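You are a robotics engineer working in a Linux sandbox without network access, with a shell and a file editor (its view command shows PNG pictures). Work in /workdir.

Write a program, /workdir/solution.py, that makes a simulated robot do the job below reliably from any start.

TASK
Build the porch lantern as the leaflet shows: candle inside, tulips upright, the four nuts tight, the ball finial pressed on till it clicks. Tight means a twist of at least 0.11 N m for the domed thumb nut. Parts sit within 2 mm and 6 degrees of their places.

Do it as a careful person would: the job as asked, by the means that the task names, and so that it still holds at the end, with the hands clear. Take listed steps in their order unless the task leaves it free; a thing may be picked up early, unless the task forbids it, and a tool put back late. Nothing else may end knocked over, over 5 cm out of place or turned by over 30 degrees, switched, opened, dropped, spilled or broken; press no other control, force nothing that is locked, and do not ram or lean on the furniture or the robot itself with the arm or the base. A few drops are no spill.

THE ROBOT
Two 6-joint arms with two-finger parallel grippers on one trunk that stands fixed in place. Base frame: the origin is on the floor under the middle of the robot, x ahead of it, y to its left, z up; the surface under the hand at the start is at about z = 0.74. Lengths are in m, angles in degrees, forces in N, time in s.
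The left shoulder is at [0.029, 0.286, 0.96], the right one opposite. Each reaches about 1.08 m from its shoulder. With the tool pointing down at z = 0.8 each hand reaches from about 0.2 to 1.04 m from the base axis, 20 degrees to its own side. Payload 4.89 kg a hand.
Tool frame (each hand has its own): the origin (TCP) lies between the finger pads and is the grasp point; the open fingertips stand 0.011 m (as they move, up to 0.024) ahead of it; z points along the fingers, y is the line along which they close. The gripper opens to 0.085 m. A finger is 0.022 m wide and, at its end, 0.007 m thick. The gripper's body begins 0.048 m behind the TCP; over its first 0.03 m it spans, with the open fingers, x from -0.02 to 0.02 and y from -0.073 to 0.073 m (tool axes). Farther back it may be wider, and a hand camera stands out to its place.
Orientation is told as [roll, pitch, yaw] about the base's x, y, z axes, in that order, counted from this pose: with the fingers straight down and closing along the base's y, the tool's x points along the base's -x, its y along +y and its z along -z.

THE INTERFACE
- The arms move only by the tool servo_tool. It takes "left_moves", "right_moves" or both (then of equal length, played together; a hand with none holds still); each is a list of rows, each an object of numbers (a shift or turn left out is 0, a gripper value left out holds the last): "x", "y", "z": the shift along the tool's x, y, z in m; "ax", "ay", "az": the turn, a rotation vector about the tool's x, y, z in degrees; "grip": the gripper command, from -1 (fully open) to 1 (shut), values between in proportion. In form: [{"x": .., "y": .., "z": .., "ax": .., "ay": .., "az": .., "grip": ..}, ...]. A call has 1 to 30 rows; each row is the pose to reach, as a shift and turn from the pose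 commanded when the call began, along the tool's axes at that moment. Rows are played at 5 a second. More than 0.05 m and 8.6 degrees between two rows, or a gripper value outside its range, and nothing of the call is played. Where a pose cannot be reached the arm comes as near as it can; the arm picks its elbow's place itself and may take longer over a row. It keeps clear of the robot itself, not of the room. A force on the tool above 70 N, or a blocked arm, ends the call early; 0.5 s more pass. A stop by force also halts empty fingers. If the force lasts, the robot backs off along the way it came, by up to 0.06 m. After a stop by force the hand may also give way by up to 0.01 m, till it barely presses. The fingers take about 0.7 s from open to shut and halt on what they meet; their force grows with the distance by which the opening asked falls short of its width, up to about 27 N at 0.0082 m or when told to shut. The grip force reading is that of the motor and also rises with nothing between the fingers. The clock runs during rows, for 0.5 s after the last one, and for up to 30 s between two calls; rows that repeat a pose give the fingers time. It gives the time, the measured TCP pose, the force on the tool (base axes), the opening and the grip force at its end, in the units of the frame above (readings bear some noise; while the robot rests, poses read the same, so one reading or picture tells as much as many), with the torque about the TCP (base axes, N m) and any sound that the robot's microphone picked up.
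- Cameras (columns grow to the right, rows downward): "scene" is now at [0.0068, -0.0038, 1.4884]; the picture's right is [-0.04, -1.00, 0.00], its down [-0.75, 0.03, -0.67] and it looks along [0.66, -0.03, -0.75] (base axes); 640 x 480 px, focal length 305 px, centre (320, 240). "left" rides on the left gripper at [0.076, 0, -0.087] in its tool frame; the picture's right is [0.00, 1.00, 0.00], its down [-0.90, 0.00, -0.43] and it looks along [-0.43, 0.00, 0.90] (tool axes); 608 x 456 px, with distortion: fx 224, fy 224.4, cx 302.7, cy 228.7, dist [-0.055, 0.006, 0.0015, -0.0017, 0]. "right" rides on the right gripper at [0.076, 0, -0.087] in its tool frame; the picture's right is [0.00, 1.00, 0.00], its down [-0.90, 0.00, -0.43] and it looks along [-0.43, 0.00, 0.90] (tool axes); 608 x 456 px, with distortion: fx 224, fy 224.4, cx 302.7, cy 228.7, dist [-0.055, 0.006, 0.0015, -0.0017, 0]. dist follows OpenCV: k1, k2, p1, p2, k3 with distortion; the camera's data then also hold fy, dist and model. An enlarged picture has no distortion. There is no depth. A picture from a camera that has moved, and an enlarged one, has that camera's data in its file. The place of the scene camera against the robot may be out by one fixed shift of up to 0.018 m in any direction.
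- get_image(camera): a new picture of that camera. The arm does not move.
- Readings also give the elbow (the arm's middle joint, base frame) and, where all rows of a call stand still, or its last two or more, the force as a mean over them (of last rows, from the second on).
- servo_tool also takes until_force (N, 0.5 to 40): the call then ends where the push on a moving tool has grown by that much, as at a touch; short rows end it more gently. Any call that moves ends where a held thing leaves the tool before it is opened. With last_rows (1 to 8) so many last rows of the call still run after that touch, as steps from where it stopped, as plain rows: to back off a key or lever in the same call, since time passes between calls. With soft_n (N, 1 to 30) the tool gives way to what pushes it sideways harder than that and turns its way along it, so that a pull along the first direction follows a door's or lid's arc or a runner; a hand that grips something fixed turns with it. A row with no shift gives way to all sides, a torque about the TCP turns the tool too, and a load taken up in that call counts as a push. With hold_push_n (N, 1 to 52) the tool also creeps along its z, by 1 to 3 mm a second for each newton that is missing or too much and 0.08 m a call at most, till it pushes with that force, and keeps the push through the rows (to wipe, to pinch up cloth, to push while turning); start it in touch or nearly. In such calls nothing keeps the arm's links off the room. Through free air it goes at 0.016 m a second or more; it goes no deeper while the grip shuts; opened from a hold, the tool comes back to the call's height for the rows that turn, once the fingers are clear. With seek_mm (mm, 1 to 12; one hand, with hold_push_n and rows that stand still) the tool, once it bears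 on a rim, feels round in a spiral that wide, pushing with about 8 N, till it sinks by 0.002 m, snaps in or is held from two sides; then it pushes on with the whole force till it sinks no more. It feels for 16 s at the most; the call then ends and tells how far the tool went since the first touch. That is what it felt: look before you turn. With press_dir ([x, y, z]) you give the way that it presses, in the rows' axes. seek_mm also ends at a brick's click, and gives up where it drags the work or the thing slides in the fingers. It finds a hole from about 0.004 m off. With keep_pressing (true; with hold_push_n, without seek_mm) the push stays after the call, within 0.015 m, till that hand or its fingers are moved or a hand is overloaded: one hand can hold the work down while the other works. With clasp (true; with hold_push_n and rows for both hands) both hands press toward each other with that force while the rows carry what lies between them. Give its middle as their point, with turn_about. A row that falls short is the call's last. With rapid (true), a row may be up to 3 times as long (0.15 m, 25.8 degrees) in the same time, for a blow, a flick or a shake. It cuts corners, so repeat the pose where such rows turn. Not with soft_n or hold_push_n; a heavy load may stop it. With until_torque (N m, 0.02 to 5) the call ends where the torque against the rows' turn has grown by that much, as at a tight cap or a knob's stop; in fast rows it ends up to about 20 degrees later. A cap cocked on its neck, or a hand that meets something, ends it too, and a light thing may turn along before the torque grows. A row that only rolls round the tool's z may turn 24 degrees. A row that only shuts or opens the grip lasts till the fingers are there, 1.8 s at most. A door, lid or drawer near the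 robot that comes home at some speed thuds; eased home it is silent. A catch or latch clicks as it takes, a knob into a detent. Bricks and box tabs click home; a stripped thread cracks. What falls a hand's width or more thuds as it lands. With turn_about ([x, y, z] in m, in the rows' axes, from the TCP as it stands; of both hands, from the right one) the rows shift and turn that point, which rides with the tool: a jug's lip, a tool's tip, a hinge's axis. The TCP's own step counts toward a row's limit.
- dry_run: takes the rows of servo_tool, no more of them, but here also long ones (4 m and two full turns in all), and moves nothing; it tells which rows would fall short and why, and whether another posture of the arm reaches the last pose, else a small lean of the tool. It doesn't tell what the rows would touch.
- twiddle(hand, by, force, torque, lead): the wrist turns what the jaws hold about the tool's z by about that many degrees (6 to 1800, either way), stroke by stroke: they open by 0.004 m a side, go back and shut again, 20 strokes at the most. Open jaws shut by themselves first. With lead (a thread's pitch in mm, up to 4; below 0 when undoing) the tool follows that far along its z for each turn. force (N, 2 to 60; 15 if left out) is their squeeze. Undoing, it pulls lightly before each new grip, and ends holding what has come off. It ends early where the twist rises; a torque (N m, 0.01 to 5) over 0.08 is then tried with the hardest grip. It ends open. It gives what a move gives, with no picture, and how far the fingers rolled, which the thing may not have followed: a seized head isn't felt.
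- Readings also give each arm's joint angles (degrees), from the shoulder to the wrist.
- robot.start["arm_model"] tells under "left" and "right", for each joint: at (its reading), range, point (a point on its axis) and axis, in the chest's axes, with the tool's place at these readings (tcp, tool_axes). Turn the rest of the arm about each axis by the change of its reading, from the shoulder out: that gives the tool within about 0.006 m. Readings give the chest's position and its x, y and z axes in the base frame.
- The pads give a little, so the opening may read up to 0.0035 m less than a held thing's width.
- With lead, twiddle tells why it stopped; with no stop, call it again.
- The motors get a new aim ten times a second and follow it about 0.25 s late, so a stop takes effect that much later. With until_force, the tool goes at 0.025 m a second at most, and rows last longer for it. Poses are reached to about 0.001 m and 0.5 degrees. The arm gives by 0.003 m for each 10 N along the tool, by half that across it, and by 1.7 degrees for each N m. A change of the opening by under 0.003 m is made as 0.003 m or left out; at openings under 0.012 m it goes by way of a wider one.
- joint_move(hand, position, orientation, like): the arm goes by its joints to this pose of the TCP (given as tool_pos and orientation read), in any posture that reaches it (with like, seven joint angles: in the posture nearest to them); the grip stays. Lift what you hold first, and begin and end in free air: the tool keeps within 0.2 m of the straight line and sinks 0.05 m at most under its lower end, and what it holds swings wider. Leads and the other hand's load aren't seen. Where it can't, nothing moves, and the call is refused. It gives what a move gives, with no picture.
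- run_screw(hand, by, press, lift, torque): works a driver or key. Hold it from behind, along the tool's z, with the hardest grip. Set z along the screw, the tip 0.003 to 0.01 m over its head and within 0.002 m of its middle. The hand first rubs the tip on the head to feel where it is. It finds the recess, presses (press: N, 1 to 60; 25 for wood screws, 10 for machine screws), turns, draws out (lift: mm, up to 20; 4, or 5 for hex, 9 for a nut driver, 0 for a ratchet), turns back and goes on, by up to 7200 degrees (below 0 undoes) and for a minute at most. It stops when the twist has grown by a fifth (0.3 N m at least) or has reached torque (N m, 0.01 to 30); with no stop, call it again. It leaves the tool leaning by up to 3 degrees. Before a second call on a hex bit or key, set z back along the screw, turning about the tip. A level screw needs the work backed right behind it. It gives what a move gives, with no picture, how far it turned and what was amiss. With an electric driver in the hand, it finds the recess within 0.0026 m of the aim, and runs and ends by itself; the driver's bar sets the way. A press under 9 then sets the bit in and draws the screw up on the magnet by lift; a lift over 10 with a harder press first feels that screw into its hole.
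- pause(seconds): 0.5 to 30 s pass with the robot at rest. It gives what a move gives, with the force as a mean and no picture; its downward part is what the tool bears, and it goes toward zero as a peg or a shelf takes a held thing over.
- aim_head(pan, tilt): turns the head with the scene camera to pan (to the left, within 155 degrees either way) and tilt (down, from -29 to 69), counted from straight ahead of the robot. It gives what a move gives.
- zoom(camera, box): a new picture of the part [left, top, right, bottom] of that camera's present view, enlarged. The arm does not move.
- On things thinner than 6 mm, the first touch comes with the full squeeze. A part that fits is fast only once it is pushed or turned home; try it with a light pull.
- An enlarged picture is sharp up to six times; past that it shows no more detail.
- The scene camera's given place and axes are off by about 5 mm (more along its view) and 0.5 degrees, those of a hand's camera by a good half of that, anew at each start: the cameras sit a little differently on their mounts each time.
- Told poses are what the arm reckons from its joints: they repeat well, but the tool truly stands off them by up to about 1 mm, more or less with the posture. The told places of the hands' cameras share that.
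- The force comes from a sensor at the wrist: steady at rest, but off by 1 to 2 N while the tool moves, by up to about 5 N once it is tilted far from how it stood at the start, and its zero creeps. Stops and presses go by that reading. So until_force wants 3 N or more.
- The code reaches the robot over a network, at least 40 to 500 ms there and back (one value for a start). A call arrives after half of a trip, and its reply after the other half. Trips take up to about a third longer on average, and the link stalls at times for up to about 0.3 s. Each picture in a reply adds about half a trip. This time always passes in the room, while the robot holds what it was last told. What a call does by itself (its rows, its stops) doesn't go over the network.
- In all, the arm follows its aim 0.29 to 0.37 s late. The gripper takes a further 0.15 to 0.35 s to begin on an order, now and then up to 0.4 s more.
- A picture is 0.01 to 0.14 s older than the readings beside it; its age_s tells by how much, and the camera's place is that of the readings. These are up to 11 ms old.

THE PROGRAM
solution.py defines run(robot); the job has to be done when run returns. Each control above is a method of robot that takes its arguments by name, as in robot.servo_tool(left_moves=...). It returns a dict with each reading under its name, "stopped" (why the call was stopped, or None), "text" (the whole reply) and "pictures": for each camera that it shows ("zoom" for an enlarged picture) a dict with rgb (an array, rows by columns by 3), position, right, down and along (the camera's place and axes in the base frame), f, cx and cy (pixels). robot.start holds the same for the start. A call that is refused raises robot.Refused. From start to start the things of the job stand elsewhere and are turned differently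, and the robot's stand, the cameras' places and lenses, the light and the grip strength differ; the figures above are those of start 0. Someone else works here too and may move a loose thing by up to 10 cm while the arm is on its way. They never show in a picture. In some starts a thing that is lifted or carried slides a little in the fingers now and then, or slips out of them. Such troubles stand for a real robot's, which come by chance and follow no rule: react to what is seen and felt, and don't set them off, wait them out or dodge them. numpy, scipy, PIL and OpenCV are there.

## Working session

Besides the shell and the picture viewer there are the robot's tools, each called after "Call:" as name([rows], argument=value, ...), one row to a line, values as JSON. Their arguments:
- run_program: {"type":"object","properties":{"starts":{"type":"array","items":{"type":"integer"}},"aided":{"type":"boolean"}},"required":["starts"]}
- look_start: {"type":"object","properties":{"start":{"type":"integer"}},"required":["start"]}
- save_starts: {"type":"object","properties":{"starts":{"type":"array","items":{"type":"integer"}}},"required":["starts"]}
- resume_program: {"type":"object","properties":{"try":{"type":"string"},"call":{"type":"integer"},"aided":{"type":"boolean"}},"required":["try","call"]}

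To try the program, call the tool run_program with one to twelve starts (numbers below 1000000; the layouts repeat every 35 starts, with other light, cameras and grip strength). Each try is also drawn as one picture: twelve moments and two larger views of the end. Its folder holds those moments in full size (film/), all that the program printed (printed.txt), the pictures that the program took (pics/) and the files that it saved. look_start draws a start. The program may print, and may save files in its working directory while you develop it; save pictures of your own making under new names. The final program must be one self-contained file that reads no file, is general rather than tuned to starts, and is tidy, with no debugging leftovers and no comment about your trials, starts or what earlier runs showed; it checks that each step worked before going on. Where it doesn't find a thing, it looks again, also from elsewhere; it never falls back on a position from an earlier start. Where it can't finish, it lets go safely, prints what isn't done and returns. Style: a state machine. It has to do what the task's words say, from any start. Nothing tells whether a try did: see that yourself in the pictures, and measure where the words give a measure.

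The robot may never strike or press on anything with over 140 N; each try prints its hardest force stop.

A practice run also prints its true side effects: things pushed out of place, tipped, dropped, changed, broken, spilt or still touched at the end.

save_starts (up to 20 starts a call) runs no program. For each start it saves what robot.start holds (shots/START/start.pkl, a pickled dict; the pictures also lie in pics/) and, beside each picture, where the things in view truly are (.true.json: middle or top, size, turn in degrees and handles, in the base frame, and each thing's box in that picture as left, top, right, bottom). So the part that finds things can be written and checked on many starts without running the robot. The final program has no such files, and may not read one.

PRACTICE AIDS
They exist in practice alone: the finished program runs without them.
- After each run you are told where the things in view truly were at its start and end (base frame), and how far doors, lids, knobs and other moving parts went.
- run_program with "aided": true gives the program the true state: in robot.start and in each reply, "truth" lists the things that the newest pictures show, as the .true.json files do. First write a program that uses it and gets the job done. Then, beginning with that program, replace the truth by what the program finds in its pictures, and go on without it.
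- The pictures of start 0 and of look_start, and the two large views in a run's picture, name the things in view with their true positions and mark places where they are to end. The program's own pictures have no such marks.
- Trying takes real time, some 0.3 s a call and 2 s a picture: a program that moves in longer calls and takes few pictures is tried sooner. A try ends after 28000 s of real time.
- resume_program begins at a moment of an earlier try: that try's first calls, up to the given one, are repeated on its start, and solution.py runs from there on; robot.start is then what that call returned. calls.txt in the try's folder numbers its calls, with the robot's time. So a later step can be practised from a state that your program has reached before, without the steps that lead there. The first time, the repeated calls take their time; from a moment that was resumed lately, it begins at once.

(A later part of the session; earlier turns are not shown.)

```bash
cd /workdir; cat src/h_job.py
```

```text
# ---------------------------------------------------------------- the job

TOUCH, FIRM = 4.0, 10.0     # N
PRESS = 32.0                # N, the most that the finial is pressed with
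PITCH = 0.8                 # of the rods' thread
TIGHT, SNUG, AMPLE = 0.11, 0.13, 0.15       # N m: the twist that a nut needs, the one aimed at, and the most that is tried
SETBACKS = 12               # that are put up with for one place of the lantern
FEELERS = np.array([(0, 0), (0, 0), (1, 0), (-1, 0), (0, 1), (0, -1), (1.8, 0), (-1.8, 0)])    # along the tool's x and y


class Job:
    """The state machine. Each state is a method that returns the next one, or None at the end."""

    def __init__(self, robot):
        self.station = Station(robot)
        self.bench = self.station.bench
        self.steps = leaflet_order()
        self.slot = self.plan = None
        self.clearings = 0      # times that a part was moved away from the lantern before its turn
        self.setbacks = 0       # troubles since a part was last fitted
        self.misses = 0         # times that the held part has missed its place
        self.hunts = 0          # searches since a part was last lost or fitted
        self.proud = 0.0        # how far over its seat the part at hand was last seen
        self.fast = False       # whether the nut at hand is tight, or the finial has clicked

    def advance(self, state):
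        try:
            return state()
        except Trouble as trouble:
            log(f"{state.__name__}: {trouble}")
            self.setbacks += 1
            if state in (self.abort, self.finish):
                return self.report
            return self.abort if self.setbacks > SETBACKS + 3 else self.recover

    @property
    def arm(self):
        return self.plan.arm

    @property
    def held(self):
        """The part in the hand, where it is now."""
        return Thing(self.arm.held.shape, self.arm.T @ self.arm.held.T)

    def survey(self):
        self.station.find_mat()
        self.station.survey()
        return self.choose

    def choose(self):
        """Picks the next place to fill, and a part that is handy for it and least needed for the others."""
        self.steps = [step for step in self.steps if step]
        if not self.steps or self.setbacks > SETBACKS:
            return self.finish
        self.slot = max(self.steps[0], key=lambda slot: (self.bench.base @ slot.T)[0, 3])
        things = [thing for thing in self.bench.loose if thing.shape is self.slot.shape]
        if self.bench.lost or not things:
            return self.hunt
        if self.clearing():
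            return self.locate
        arms, planners = self.station.arms, [Planner(self.station, thing) for thing in things]
        plans = list(filter(None, (planner.plan(arms, self.slot) for planner in planners)))
        if not plans:
            self.station.unbar()
            self.bench.lose(things[0])
            self.plan = None
            raise Trouble(f"no way to take a {self.slot.shape.name}")
        uses = {planner.thing: sum(bool(planner.fitting(arms, slot)) for slot in self.steps[0] if slot is not self.slot)
                for planner in planners}
        self.plan, self.misses = max(plans, key=lambda plan: plan.worth - 10 * uses[plan.thing]), 0
        return self.locate

    def clearing(self):
        """Plans to move a small part that the lantern would shut in as it grows; tells whether there is one."""
        for thing in self.bench.crowded() if self.slot.shape not in SMALL and self.clearings < 8 else ():
            self.plan = Planner(self.station, thing).plan(self.station.arms)
            if self.plan:
                self.clearings += 1
                return True
        return False

    def hunt(self):
        """Looks for missing parts: round where they were last seen, and then all over the bench."""
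        station, bench = self.station, self.bench
        if bench.lost:
            spot = bench.lost.pop().middle * (1, 1, 0) + bench.mat[2, 3] * Z
            views = station.overviews(spot, 190, (0, 110 * np.sign(spot[1] - bench.base[1, 3])))
            places = lambda shape: bench.around(spot, 150, step_for(shape))
        else:
            self.hunts += 1
            if self.hunts > 4:
                return self.finish
            yaw = (0, 100, -100, 50)[self.hunts - 1]
            views = [view for x, y in itertools.product((-90, 90), (-330, -110, 110, 330))
                     for view in station.overviews(apply(bench.mat, (x, y, 0)), 170, (yaw,))]
            places = lambda shape: bench.everywhere(step_for(shape), 120)
        bench.verify(views)
        for shape in KIT:
            bench.search(views, shape, places(shape), True, PLAUSIBLE if shape in SMALL or self.hunts > 2 else SURE)
        bench.lost = [thing for thing in bench.lost if bench.missing(thing.shape)]
        return self.choose

    def locate(self):
        """Measures the part with the hand that is to take it: from above, and then from just before it."""
        station, arm, thing = self.station, self.station.employ(self.arm), self.plan.thing
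        yaw = yaw_of(thing.T @ self.plan.grip.T) + 180 - yaw_of(self.bench.mat)
        views = station.peer(arm, thing, yaw)
        if views:
            station.measure(views, thing)
        plan = Planner(station, thing).plan([arm], self.slot if self.slot.shape is thing.shape else None)
        if plan is None:
            raise Trouble(f"no way to take the {thing.shape.name}")
        self.plan, take = plan, thing.T @ plan.grip.T
        note("plan", "fit" if plan.slot else "stage", desc(plan.grip.T), desc(take), plan.worth)
        arm.set_opening(plan.grip.gape)
        station.travel(arm, moved(take, z=-BACK))
        views.append(arm.look(around(thing, 10)))
        planned = thing.T
        station.measure(views, thing)
        if not thing.shape.spin:
            thing.T = pose(thing.T[:3, 3], swing(planned[:3, 2], thing.T[:3, 2]) @ planned[:3, :3])
        distance, angle = gap(take, thing.T @ plan.grip.T)
        if distance > 5 or angle > 12:
            raise Trouble(f"the {thing.shape.name} has shifted")
        return self.grasp

    def grasp(self):
        arm, thing, grip = self.arm, self.plan.thing, self.plan.grip
        take = thing.T @ grip.T
        arm.settle(moved(take, z=-BACK), 0.8)
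        if arm.play(arm.line(moved(take, z=-4), 4.5) + arm.line(take, 1.5, moved(take, z=-4)) + [take], until_force=TOUCH):
            note("met", desc(inverse(take) @ arm.T))
            if gap(arm.T, take)[0] > 2.5:
                arm.barred.append(take)
                raise Trouble(f"the fingers met something on the way to the {thing.shape.name}")
        arm.shut_on(grip.width)
        note("grasp", arm.read("grip_force"), arm.opening, grip.width, arm.force, desc(inverse(take) @ arm.T))
        self.take_over()
        return self.draw if self.plan.drawn else self.lift

    def take_over(self):
        """Makes sure that the fingers hold the part, and counts it as held from now on."""
        arm, thing = self.arm, self.plan.thing
        if not self.gripping():
            raise Trouble(f"the fingers missed the {thing.shape.name}")
        self.bench.loose.remove(thing)
        arm.taken = inverse(arm.T) @ thing.T
        arm.held = Thing(thing.shape, arm.taken)

    def draw(self):
        """Draws the gripped part along the bench, to where there is more room round it."""
        self.arm.go(shifted(self.arm.T, (self.plan.goal - self.held.T)[:3, 3] * (1, 1, 0) + 0.5 * Z), 4)
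        return self.leave

    def lift(self):
        self.arm.go(shifted(self.arm.T, 30 * Z), 10)
        self.station.measure_held(self.arm)
        if self.has_slid():
            return self.put_back
        return self.carry if self.plan.slot else self.set_down

    def put_back(self):
        """Lowers a part that has slid far down in the fingers to where it was, to take it anew."""
        arm, was = self.arm, self.plan.thing.T
        drop = self.held.T[2, 3] - was[2, 3]
        arm.play(arm.line(shifted(arm.T, -(drop + 5) * Z), 1.2), until_force=TOUCH)
        if self.held.T[2, 3] > was[2, 3] + 12:
            arm.go(shifted(arm.T, 20 * Z), 10)
            return self.carry if self.plan.slot else self.set_down
        self.plan.goal = was
        return self.leave

    def gripping(self):
        return -3.5 < self.arm.opening - self.plan.grip.width < 2.5

    def has_slid(self):
        """Whether the part has slid or swung so far in the fingers that it is worth taking it anew."""
        distance, angle = gap(inverse(self.arm.taken), self.plan.grip.T)
        return (distance > 8 or angle * self.arm.held.shape.radius > 160) and self.setbacks < SETBACKS / 2

    def planner(self):
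        """A planner for the part in the hand, and the grip that it now has."""
        return Planner(self.station, self.held), Grip(inverse(self.arm.held.T), self.plan.grip.width, self.plan.grip.gape)

    def carry(self):
        (planner, grip), slot = self.planner(), self.slot
        puts = planner.puts(self.arm, grip, spun(slot.shape, self.bench.base @ slot.T))
        if not puts:
            raise Trouble(f"no way to put the {slot.shape.name}")
        self.plan.goal = inverse(self.bench.base) @ puts[0][1]
        clear = self.bench.skyline() - (self.bench.base @ slot.T)[2, 3]
        if not self.station.try_travel(self.arm, self.over_seat(clear + 28)):
            self.station.travel(self.arm, self.over_seat(clear + 15))
        return self.align

    def over_seat(self, height):
        """The tool pose that has the held part at a height over its seat."""
        feeler = self.arm.T[:3, :2] @ FEELERS[self.misses % len(FEELERS)] * (1, 1, 0)
        return shifted(self.bench.base @ self.plan.goal, height * Z + feeler) @ inverse(self.arm.held.T)

    def height(self):
        return float(self.held.T[2, 3] - (self.bench.base @ self.slot.T)[2, 3])

    def align(self):
        """Looks at the part and its place together, until the part hangs right over it."""
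        arm, slot = self.arm, self.slot
        for _ in range(5):
            self.station.measure_both(arm, slot.T[:3, 3] + slot.entry * Z)
            if slot.shape is PANEL and self.has_slid():
                return self.set_aside
            goal, over = self.over_seat(slot.entry + 5), self.height() - slot.entry
            aside, angle = norm((self.held.T - goal @ arm.held.T)[:2, 3]), gap(arm.T, goal)[1]
            note("align", aside, angle, over)
            if over > 50:
                arm.settle(self.over_seat(self.height()), 1.5)
                arm.go(self.over_seat(slot.entry + 25), 12)
                continue
            if over < 3:
                arm.go(shifted(arm.T, (6 - over) * Z))
            arm.settle(goal, 0.4)
            if aside < 2.5 and angle < 1.5:
                return self.insert
        raise Trouble(f"the {slot.shape.name} could not be lined up")

    def lower(self, force, *stretches):
        """Lowers the held part through (height over its seat, step) till it meets a force; tells whether it did."""
        poses, start = [], self.arm.T
        for height, step in stretches:
            if self.over_seat(height)[2, 3] < start[2, 3]:
                poses += self.arm.line(self.over_seat(height), step, start)
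                start = poses[-1]
        stop = self.arm.play(poses + [start], until_force=force)
        note("lower", bool(stop), round(self.height(), 2), self.arm.force, self.arm.read("torque"))
        return bool(stop)

    def insert(self):
        """Feels the part into its place; if it lands on a rim, it goes up again to be lined up anew."""
        slot = self.slot
        self.arm.heard, self.fast, engaged = "", False, slot.entry - 12
        if engaged > 6:
            if not self.lower(TOUCH, (engaged, 1.6)) or self.height() < engaged + 6:
                for _ in range(3):
                    if self.height() > slot.sunk and self.gripping():
                        self.lower(FIRM, (5, 5.0), (-4, 1.5))
        elif self.lower(TOUCH, (-4, 1.2)) and slot.shape is NUT and slot.sunk < self.height() < slot.entry - 0.5:
            self.lower(FIRM, (-4, 1.2))
        if not self.gripping():
            return self.release
        if self.height() > slot.sunk:
            return self.missed
        return {NUT: self.run_down, FINIAL: self.press}.get(slot.shape, self.release)

    def missed(self):
        arm, slot = self.arm, self.slot
        self.misses += 1
        if self.misses % len(FEELERS) == 0:
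            raise Trouble(f"the {slot.shape.name} sticks {self.height():.1f} mm over its seat")
        arm.go(shifted(arm.T, (slot.entry + 8 - self.height()) * Z), 8)
        return self.align

    def twist(self, angle, torque, lead=0.0):
        """Turns the nut between the fingers, and tells whether it has stood the torque."""
        reply = self.arm.call("twiddle", hand=self.arm.side, by=angle, force=27, torque=torque, lead=lead)
        note("twiddle", angle, torque, reply["fingers rolled"], reply["strokes"], reply["stopped"])
        return "torque asked" in (reply["stopped"] or "")

    def run_down(self):
        """Runs the nut down its rod, until it bears on the frame."""
        self.arm.held = None
        for _ in range(4):
            if self.twist(1800, SNUG, PITCH):
                break
        return self.release

    def tighten(self):
        """Turns the nut on until the wrist feels that it is tight."""
        self.straddle(0.0)
        felt = 0.0
        for angle in (30, 90, 270, 720):
            if felt < SNUG:
                self.twist(angle, AMPLE)
                felt = max(felt, self.strain())
        log(f"the nut stands {felt:.2f} N m")
        self.fast = felt >= TIGHT
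        self.setbacks += not self.fast
        return self.release

    def strain(self):
        """Turns the nut in small steps with the hardest grip, and tells the greatest twist felt."""
        arm, felt = self.arm, []
        start, idle = arm.T, arm.read("torque")[2]
        arm.shut_on(self.plan.grip.width)
        for angle in range(3, 31, 3):
            arm.play([start @ level(0, 0, 0, angle)] * 2)
            felt.append(arm.read("torque")[2])
            if felt[-1] - idle > AMPLE:
                break
        note("strain", arm.read("grip_force"), idle, np.array(felt))
        arm.set_opening(self.plan.grip.gape)
        note("unloaded", arm.read("torque")[2])
        return max(felt) - (idle + arm.read("torque")[2]) / 2

    def ease_off(self):
        """Turns a nut that has stuck high on its rod back a little, to run it down anew."""
        self.setbacks += 1
        self.straddle(self.proud)
        self.twist(-200, 2 * AMPLE, -PITCH)
        return self.run_down

    def straddle(self, height):
        """Brings the open fingers round the nut on its rod, closing across the lantern's diagonal if they can."""
        arm, seat = self.arm, shifted(self.bench.base @ self.slot.T, height * Z)
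        grip = grips(Thing(NUT, seat), seat[2, 3], 0)[0].T
        takes = [seat @ level(0, 0, 0, yaw) @ grip for yaw in (45, 225, 135, 315)]
        for take in sorted(takes[:2], key=lambda T: gap(T, arm.T)[1]) + takes[2:]:
            solved = arm.chain.solve(take)
            if solved and abs(solved[0][5]) < 135 and self.station.try_travel(arm, shifted(take, 33 * Z)):
                self.station.find_lantern(arm, self.slot)
                take = shifted(take, (self.bench.base @ self.slot.T - seat)[:3, 3] * (1, 1, 0))
                arm.settle(shifted(take, 20 * Z), 0.4)
                if not arm.play(arm.line(take, 3.0) + [take], until_force=TOUCH):
                    return
        raise Trouble("no way to get round the nut")

    def press(self):
        """Pushes the finial on, as far as the fingers' hold on it allows."""
        self.lower(PRESS, (-6, 0.6))
        self.fast = self.arm.clicked
        return self.release

    def push_home(self):
        """Presses on the finial with the shut fingers till it clicks."""
        arm, seat = self.arm, self.bench.base @ self.slot.T
        crown = Thing(FINIAL, seat).top
        axes = swing(arm.T[:3, 2], -Z) @ arm.T[:3, :3]
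        at = lambda height: pose((*seat[:2, 3], crown + fingertip(0) + height), axes)
        arm.set_opening(0)
        self.station.travel(arm, at(22))
        arm.settle(at(14), 0.6)
        pressed = arm.play(arm.line(at(-14), 1.0), until_force=PRESS)
        note("push", pressed, arm.heard, arm.T[2, 3] - at(0)[2, 3])
        self.fast = arm.clicked or bool(pressed)
        self.setbacks += not self.fast
        arm.go(at(25), 8)
        return self.release

    def let_go(self):
        arm = self.arm
        arm.set_opening(self.plan.grip.gape)
        arm.held = None
        arm.rise(50)

    def release(self):
        self.let_go()
        return self.check

    def check(self):
        """Looks whether the part sits in its place; if it doesn't, it is taken anew."""
        bench, slot, shape = self.bench, self.slot, self.slot.shape
        best = self.station.measure_fitted(self.arm, slot)
        off = inverse(bench.base @ slot.T) @ best.T
        self.proud, in_line = off[2, 3], norm(off[:2, 3]) < 3.0 and angle_between(off[:3, 2], Z) < 5
        if best.merit < 0.3:
            bench.lose(Thing(shape, bench.base @ slot.T))
            raise Trouble(f"the {shape.name} is not in its place")
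        if shape in SMALL and in_line and self.proud < slot.sunk and not self.fast:
            if self.setbacks > SETBACKS:
                return self.finish
            return self.push_home if shape is FINIAL else self.tighten if self.proud < 2.0 else self.ease_off
        if not in_line or self.proud > 3.5:
            bench.add(shape, best.T)
            raise Trouble(f"the {shape.name} does not sit right")
        bench.fitted.append(Thing(shape, slot.T))
        self.steps[0].remove(slot)
        self.setbacks = self.hunts = 0
        self.station.unbar()
        log(f"fitted a {shape.name}")
        return self.choose

    def set_down(self):
        """Leaves the held part on a free spot of the mat, to be taken anew."""
        arm, goal = self.arm, self.plan.goal
        above = lambda height: shifted(goal, height * Z) @ inverse(arm.held.T)
        self.station.travel(arm, above(25))
        self.station.measure_held(arm)
        arm.go(above(6), 8)
        arm.play(arm.line(above(-12), 0.8), until_force=3.0)
        note("down", self.held.bottom - self.bench.mat[2, 3], arm.force)
        return self.leave

    def leave(self):
        shape = self.arm.held.shape
        self.plan.thing = self.bench.add(shape, unspun(shape, self.plan.goal))
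        self.setbacks += 0.5
        if shape is PANEL and self.setbacks < SETBACKS:
            return self.regrip
        self.let_go()
        return self.choose

    def regrip(self):
        """Takes a standing panel anew without letting it topple: the fingers part a little and slide along its faces."""
        arm, thing = self.arm, self.plan.thing
        same_side = lambda *how: [grip for grip in grips(*how) if (thing.T @ grip.T)[:3, 1] @ arm.T[:3, 1] > 0]
        self.plan = Planner(self.station, thing).fitting([arm], self.slot, same_side) or self.plan
        arm.set_opening(13)
        arm.held = None
        arm.go(thing.T @ self.plan.grip.T, 6)
        arm.shut_on(self.plan.grip.width)
        self.station.measure([arm.look(around(thing, 14))], thing)
        thing.T = shifted(thing.T, (self.bench.floor(thing.middle) - thing.bottom) * Z)
        self.take_over()
        return self.lift

    def recover(self):
        """Brings the working hand up and clear, and looks at what has become of things."""
        station, bench = self.station, self.bench
        if not bench.surveyed:
            return self.survey
        if self.plan is None:
            return self.choose
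        arm, spot = self.arm, self.plan.thing.middle
        if arm.held and self.gripping():
            return self.retry if self.plan.slot and int(self.setbacks) % 2 and self.setbacks <= SETBACKS else self.set_aside
        if arm.held:
            spot = self.held.middle
            bench.lose(self.held)
            arm.held = None
        if arm.T[2, 3] < bench.skyline() + 40:
            arm.set_opening(max(arm.opening, self.plan.grip.gape))
            arm.play(arm.line(shifted(arm.T, (bench.skyline() + 45 - arm.T[2, 3]) * Z), 12))
        self.plan = None
        if not bench.lost:
            bench.verify(station.overviews(spot * (1, 1, 0) + bench.mat[2, 3] * Z, 190, (0,)))
        return self.choose

    def raise_load(self):
        self.arm.go(shifted(self.arm.T, max(self.bench.skyline() + 30 - self.held.bottom, 5) * Z), 8)

    def retry(self):
        """Looks round, and goes on with the part that is still in the hand."""
        self.raise_load()
        view = self.arm.look(apply(self.bench.base, rectangle(200, 200, 0)))
        view.blockers.append((self.arm.held.shape.solids, self.held.T, 2.0))
        self.bench.verify([view])
        return self.carry

    def set_aside(self):
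        """Finds a spot for the part that is still in the hand."""
        self.raise_load()
        (planner, grip), shape = self.planner(), self.arm.held.shape
        put = planner.setting_down(self.arm, grip, 0.0) or planner.setting_down(self.arm, grip, LYING.get(shape, 90.0))
        if put is None:
            raise Trouble(f"no room to set the {shape.name} down")
        self.plan.goal, self.plan.slot = put[1], None
        return self.set_down

    def abort(self):
        """Lowers whatever is still in a hand till it rests on something, and lets it go."""
        for arm in self.station.arms:
            if arm.held:
                floor = shifted(arm.T, (self.bench.mat[2, 3] - MAT_THICKNESS - Thing(arm.held.shape, arm.T @ arm.held.T).bottom) * Z)
                arm.play(arm.line(floor, 4.0), until_force=TOUCH)
                self.let_go()
        return self.finish

    def finish(self):
        for arm in self.station.arms if self.bench.mat is not None else ():
            self.station.park(arm)
        return self.report

    def report(self):
        undone = [slot.shape.name for step in self.steps for slot in step]
        log("not done: " + ", ".join(undone) if undone else "the lantern is built")


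def run(robot):
    job = Job(robot)
    state = job.survey
    while state:
        state = job.advance(state)
```

```bash
cd /workdir; cat dev/devlib.py dev/e7.py; python3 -m pyflakes --version; python3 -m pycodestyle --version; python3 -m pylint --version; python3 --version; grep -n '.\{121,\}' src/*.py | grep -v ':\s*\(note\|keep\)(' | cut -c1-200
```

```text
import warnings; warnings.simplefilter('ignore')
import pickle,time as _time,copyreg,io,base64,zlib,traceback
_SH={s.name:s for s in (BASE,HOLDER,CANDLE,POST,PANEL,FRAME,NUT,ROOF,FINIAL,MAT,LEAFLET)}
class _P(pickle.Pickler):
    def persistent_id(self,o):
        if isinstance(o,Shape) and _SH.get(o.name) is o: return ('shape',o.name)
        if isinstance(o,list) and o and isinstance(o[0],Solid):
            for k,v in STANDS.items():
                if v is o: return ('stand',k.name)
        if o is _ROBOT[0] and o is not None: return ('robot',)
        if isinstance(o,type) and globals().get(o.__name__) is o: return ('cls',o.__name__)
        if isinstance(o,View): return ('view',{k:(v if k!='cache' else {}) for k,v in o.__dict__.items()})
        if isinstance(o,np.ndarray) and o.dtype==np.uint8 and o.ndim==3: return ('img',cv2.imencode('.jpg',o,[1,98,cv2.IMWRITE_JPEG_SAMPLING_FACTOR,cv2.IMWRITE_JPEG_SAMPLING_FACTOR_444])[1].tobytes() if _KEEP[0] else o.shape)
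class _U(pickle.Unpickler):
    def persistent_load(self,p):
        if p[0]=='shape': return _SH[p[1]]
        if p[0]=='stand': return STANDS[_SH[p[1]]]
        if p[0]=='robot': return _ROBOT[0]
        if p[0]=='cls': return globals()[p[1]]
        if p[0]=='img': return cv2.imdecode(np.frombuffer(p[1],np.uint8),1) if isinstance(p[1],bytes) else np.zeros(p[1],np.uint8)
        if p[0]=='view':
            v=View.__new__(View); v.cast=np.zeros(3,np.float32); v.__dict__.update(p[1]); return v
_ROBOT=[None]; _KEEP=[True]
def dump(o,name,images=True):
    _KEEP[0]=images
    with open(name,'wb') as f: _P(f).dump(o)
def load(name): return _U(open(name,'rb') if isinstance(name,str) else io.BytesIO(name)).load()
def desc(T): return np.r_[T[:3,3],Rotation.from_matrix(T[:3,:3]).as_euler('xyz',degrees=True)].round(2)
np.set_printoptions(precision=2,suppress=True,linewidth=200)
_LOG=[]
def note(*a,lead='  .'):
    text=' '.join([lead]+[str(round(float(x),2) if isinstance(x,float) else (tuple(round(float(v),2) for v in x) if isinstance(x,tuple) else x)) for x in a])
    if _ROBOT[0] is None: print(text); return
    with open('log.txt','a') as f: f.write(text+'\n')
def log(text):
    note(text,lead='#')
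    if _ROBOT[0] is not None and not text.startswith(('found','fitted','the nut stands')): print(text[:150])
_N=[0]; _KEPT=[]
def keep(views,items,others=()):
    if _ROBOT[0] is None: return
    for v in views:
        im=v.rgb[:,:,::-1].copy()
        for sh,T in items:
            for p in outline(v,sh,T,others)[1]: cv2.circle(im,(int(round(p[0]*16)),int(round(p[1]*16))),12,(255,0,255),-1,cv2.LINE_AA,4)
        cv2.imwrite(f'k{_N[0]:03d}_{items[0][0].name}.jpg',im); dump((v,items,others),f'k{_N[0]:03d}.pkl'); _N[0]+=1
class Counting:
    def __init__(s,r): s.r=r; s.start=r.start; s.Refused=r.Refused; s.n=0; s.last={}
    def __getattr__(s,name):
        f=getattr(s.r,name)
        def g(**k):
            s.n+=1; out=f(**k); s.last=out
            extra={k:v for k,v in out.items() if not k.startswith(('left','right','chest','head','text','truth','pictures','time','stopped','fingers rolled','strokes')) and 'times' not in k}
            if extra: note('EXTRA',name,extra)
            return out
        return g
def drive(robot,until=None,ckpt=None,patch=None):
    robot=Counting(robot); _ROBOT[0]=robot
    if ckpt:
        job,name,robot.n,_N[0]=load(zlib.decompress(base64.b64decode(ckpt))); state=getattr(job,name)
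        if patch: patch(job)
    else: job=Job(robot); state=job.survey
    while state:
        note(f'[{robot.n} t={job.station.readings["time"]:.0f} k{_N[0]}] {state.__name__}',job.slot.shape.name if job.slot else '',job.plan.arm.side if job.plan else '',lead='')
        if state.__name__ in('choose','align','insert','tighten','run_down','press','set_down','recover'): 
            job.station.readings.pop('pictures',None); job.station.readings.pop('truth',None)
            dump((job,state.__name__,robot.n,_N[0]),f'ck{robot.n:04d}_{state.__name__}.pkl',False)
        if until and until(job,state): break
        try: state=job.advance(state) if hasattr(job,'advance') else state()
        except Trouble as e: log(f'TROUBLE {e}'); break
    return job
def revive(robot):
    robot=Counting(robot); _ROBOT[0]=robot
    job,name,robot.n,_N[0]=load(zlib.decompress(base64.b64decode(CKPT))); return job
def run(robot):
    drive(robot,ckpt=globals().get('CKPT'))
Python 3.13.15
src/a_geometry.py:130:    """Convex bodies put in their places, for measuring clearances; with a sweep, all the space that they pass through."""
src/c_vision.py:88:                layers.append(cv2.blur(cv2.dilate(np.uint8(255 * strength * share ** 4 + 0.5), disc), (spread | 1,) * 2))
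src/c_vision.py:163:    """Where the plain colours change fastest near the given steps; on a log scale, edges seem to lie too far in the dark."""
src/d_arm.py:26:HAND = [Solid(np.r_[rectangle(20, 18, -48), rectangle(21, 38, -70), circle(42, -88, count=8), circle(41, -160, count=8)]),
src/d_arm.py:249:            load = [(self.held.shape.solids, shifted(T @ self.held.T, -drop * Z)) for drop in {0, droop}] if self.held else []
src/d_arm.py:250:            if links is None or Bodies(self.hand(T, self.opening) + load + links).clearance(obstacles, margin, margin) < margin:
src/d_arm.py:300:                if self.fits(itertools.chain(way, halves), obstacles, margin, droop) and self.fits(fall, obstacles, 0.5):
src/e_bench.py:65:        out += [resting(shape, tilt, h, spin) for tilt in (9, 20) for h in range(0, 360, 45) for spin in range(0, 90, 6)]
src/e_bench.py:165:        """The mat, the table, the walls and the robot's plinth; before the survey also all the space that the kit may take."""
src/e_bench.py:207:        if any(t.shape is shape and t is not without and norm(t.middle - middle) < shape.radius / 3 for t in self.loose):
src/e_bench.py:259:            free = fit(views, shape, guess, (6, 6, 4, 3, 3, 6) if shape.radius > 55 else (6, 6, 5, 9, 9, 12), reach, others)
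src/e_bench.py:263:            return best_of([free] + [f for f in fits if self.is_free(shape, f.T, known) or not self.is_free(shape, free.T, known)])
src/e_bench.py:288:        good = [f for f in good if f.merit > PLAUSIBLE and (f.count > 50 or shape in SMALL) and self.is_resting(shape, f.T, fallen)]
src/f_station.py:135:        """A close picture of a part, as free of cover as can be and from another side than the yaw `unlike`; or none."""
src/f_station.py:177:        firm = fit([view], shape, expected, (0.5, 0.6, 0.4, 0.4, min(0.8, 35 / shape.radius), 0.6), 2.0, screens, pivot, axes)
src/f_station.py:178:        slid = best_of(fit([view], shape, shifted(expected, -drop * Z), (1.2, 0.6, 3, 0.6, 4, 0.6), 3.0, screens, pivot, axes)
src/f_station.py:217:        raised = best_of(fit([view], shape, shifted(seat, lift * Z), (2, 2, 3, 3, 3, 3), 3.0, others) for lift in (4, 8, 12, 16))
src/g_plan.py:81:    for (lean, aside), side in itertools.product(((0, 0), (20, 0), (-20, 0), (38, 0), (-38, 0), (0, 6), (0, -6)), (-90, 90)):
src/g_plan.py:91:    """Ways to catch a small lying part with the very ends of the fingers: too weak to carry it, enough to draw it along."""
src/g_plan.py:94:        point, width = (thing.middle, 2 * thing.shape.middle[2]) if side % 180 else (apply(thing.T, hold.height * Z), hold.width)
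src/g_plan.py:125:        self.all = {arm: Bodies(things + room + station.other(arm).parts(station.other(arm).home)) for arm in station.arms}
src/g_plan.py:142:            if links is None or arm.shuns(P) or Bodies(links + [(WRIST, P)]).clearance(self.all[arm], 16.0, 16.0) < 16.0:
src/g_plan.py:145:        return space - abs(arm.chain.solve(T)[0][5]) / 120 - norm((T[:3, 3] - arm.chain.points[0])[:2]) / 200 - across / 50
src/h_job.py:6:TIGHT, SNUG, AMPLE = 0.11, 0.13, 0.15       # N m: the twist that a nut needs, the one aimed at, and the most that is tried
src/h_job.py:8:FEELERS = np.array([(0, 0), (0, 0), (1, 0), (-1, 0), (0, 1), (0, -1), (1.8, 0), (-1.8, 0)])    # along the tool's x and y
src/h_job.py:131:        if arm.play(arm.line(moved(take, z=-4), 4.5) + arm.line(take, 1.5, moved(take, z=-4)) + [take], until_force=TOUCH):
src/h_job.py:183:        return Planner(self.station, self.held), Grip(inverse(self.arm.held.T), self.plan.grip.width, self.plan.grip.gape)
src/h_job.py:401:        """Takes a standing panel anew without letting it topple: the fingers part a little and slide along its faces."""
src/h_job.py:423:            return self.retry if self.plan.slot and int(self.setbacks) % 2 and self.setbacks <= SETBACKS else self.set_aside
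src/h_job.py:461:                floor = shifted(arm.T, (self.bench.mat[2, 3] - MAT_THICKNESS - Thing(arm.held.shape, arm.T @ arm.held.T).bottom) * Z)
python3.13: No module named pyflakes
python3.13: No module named pycodestyle
python3.13: No module named pylint
```

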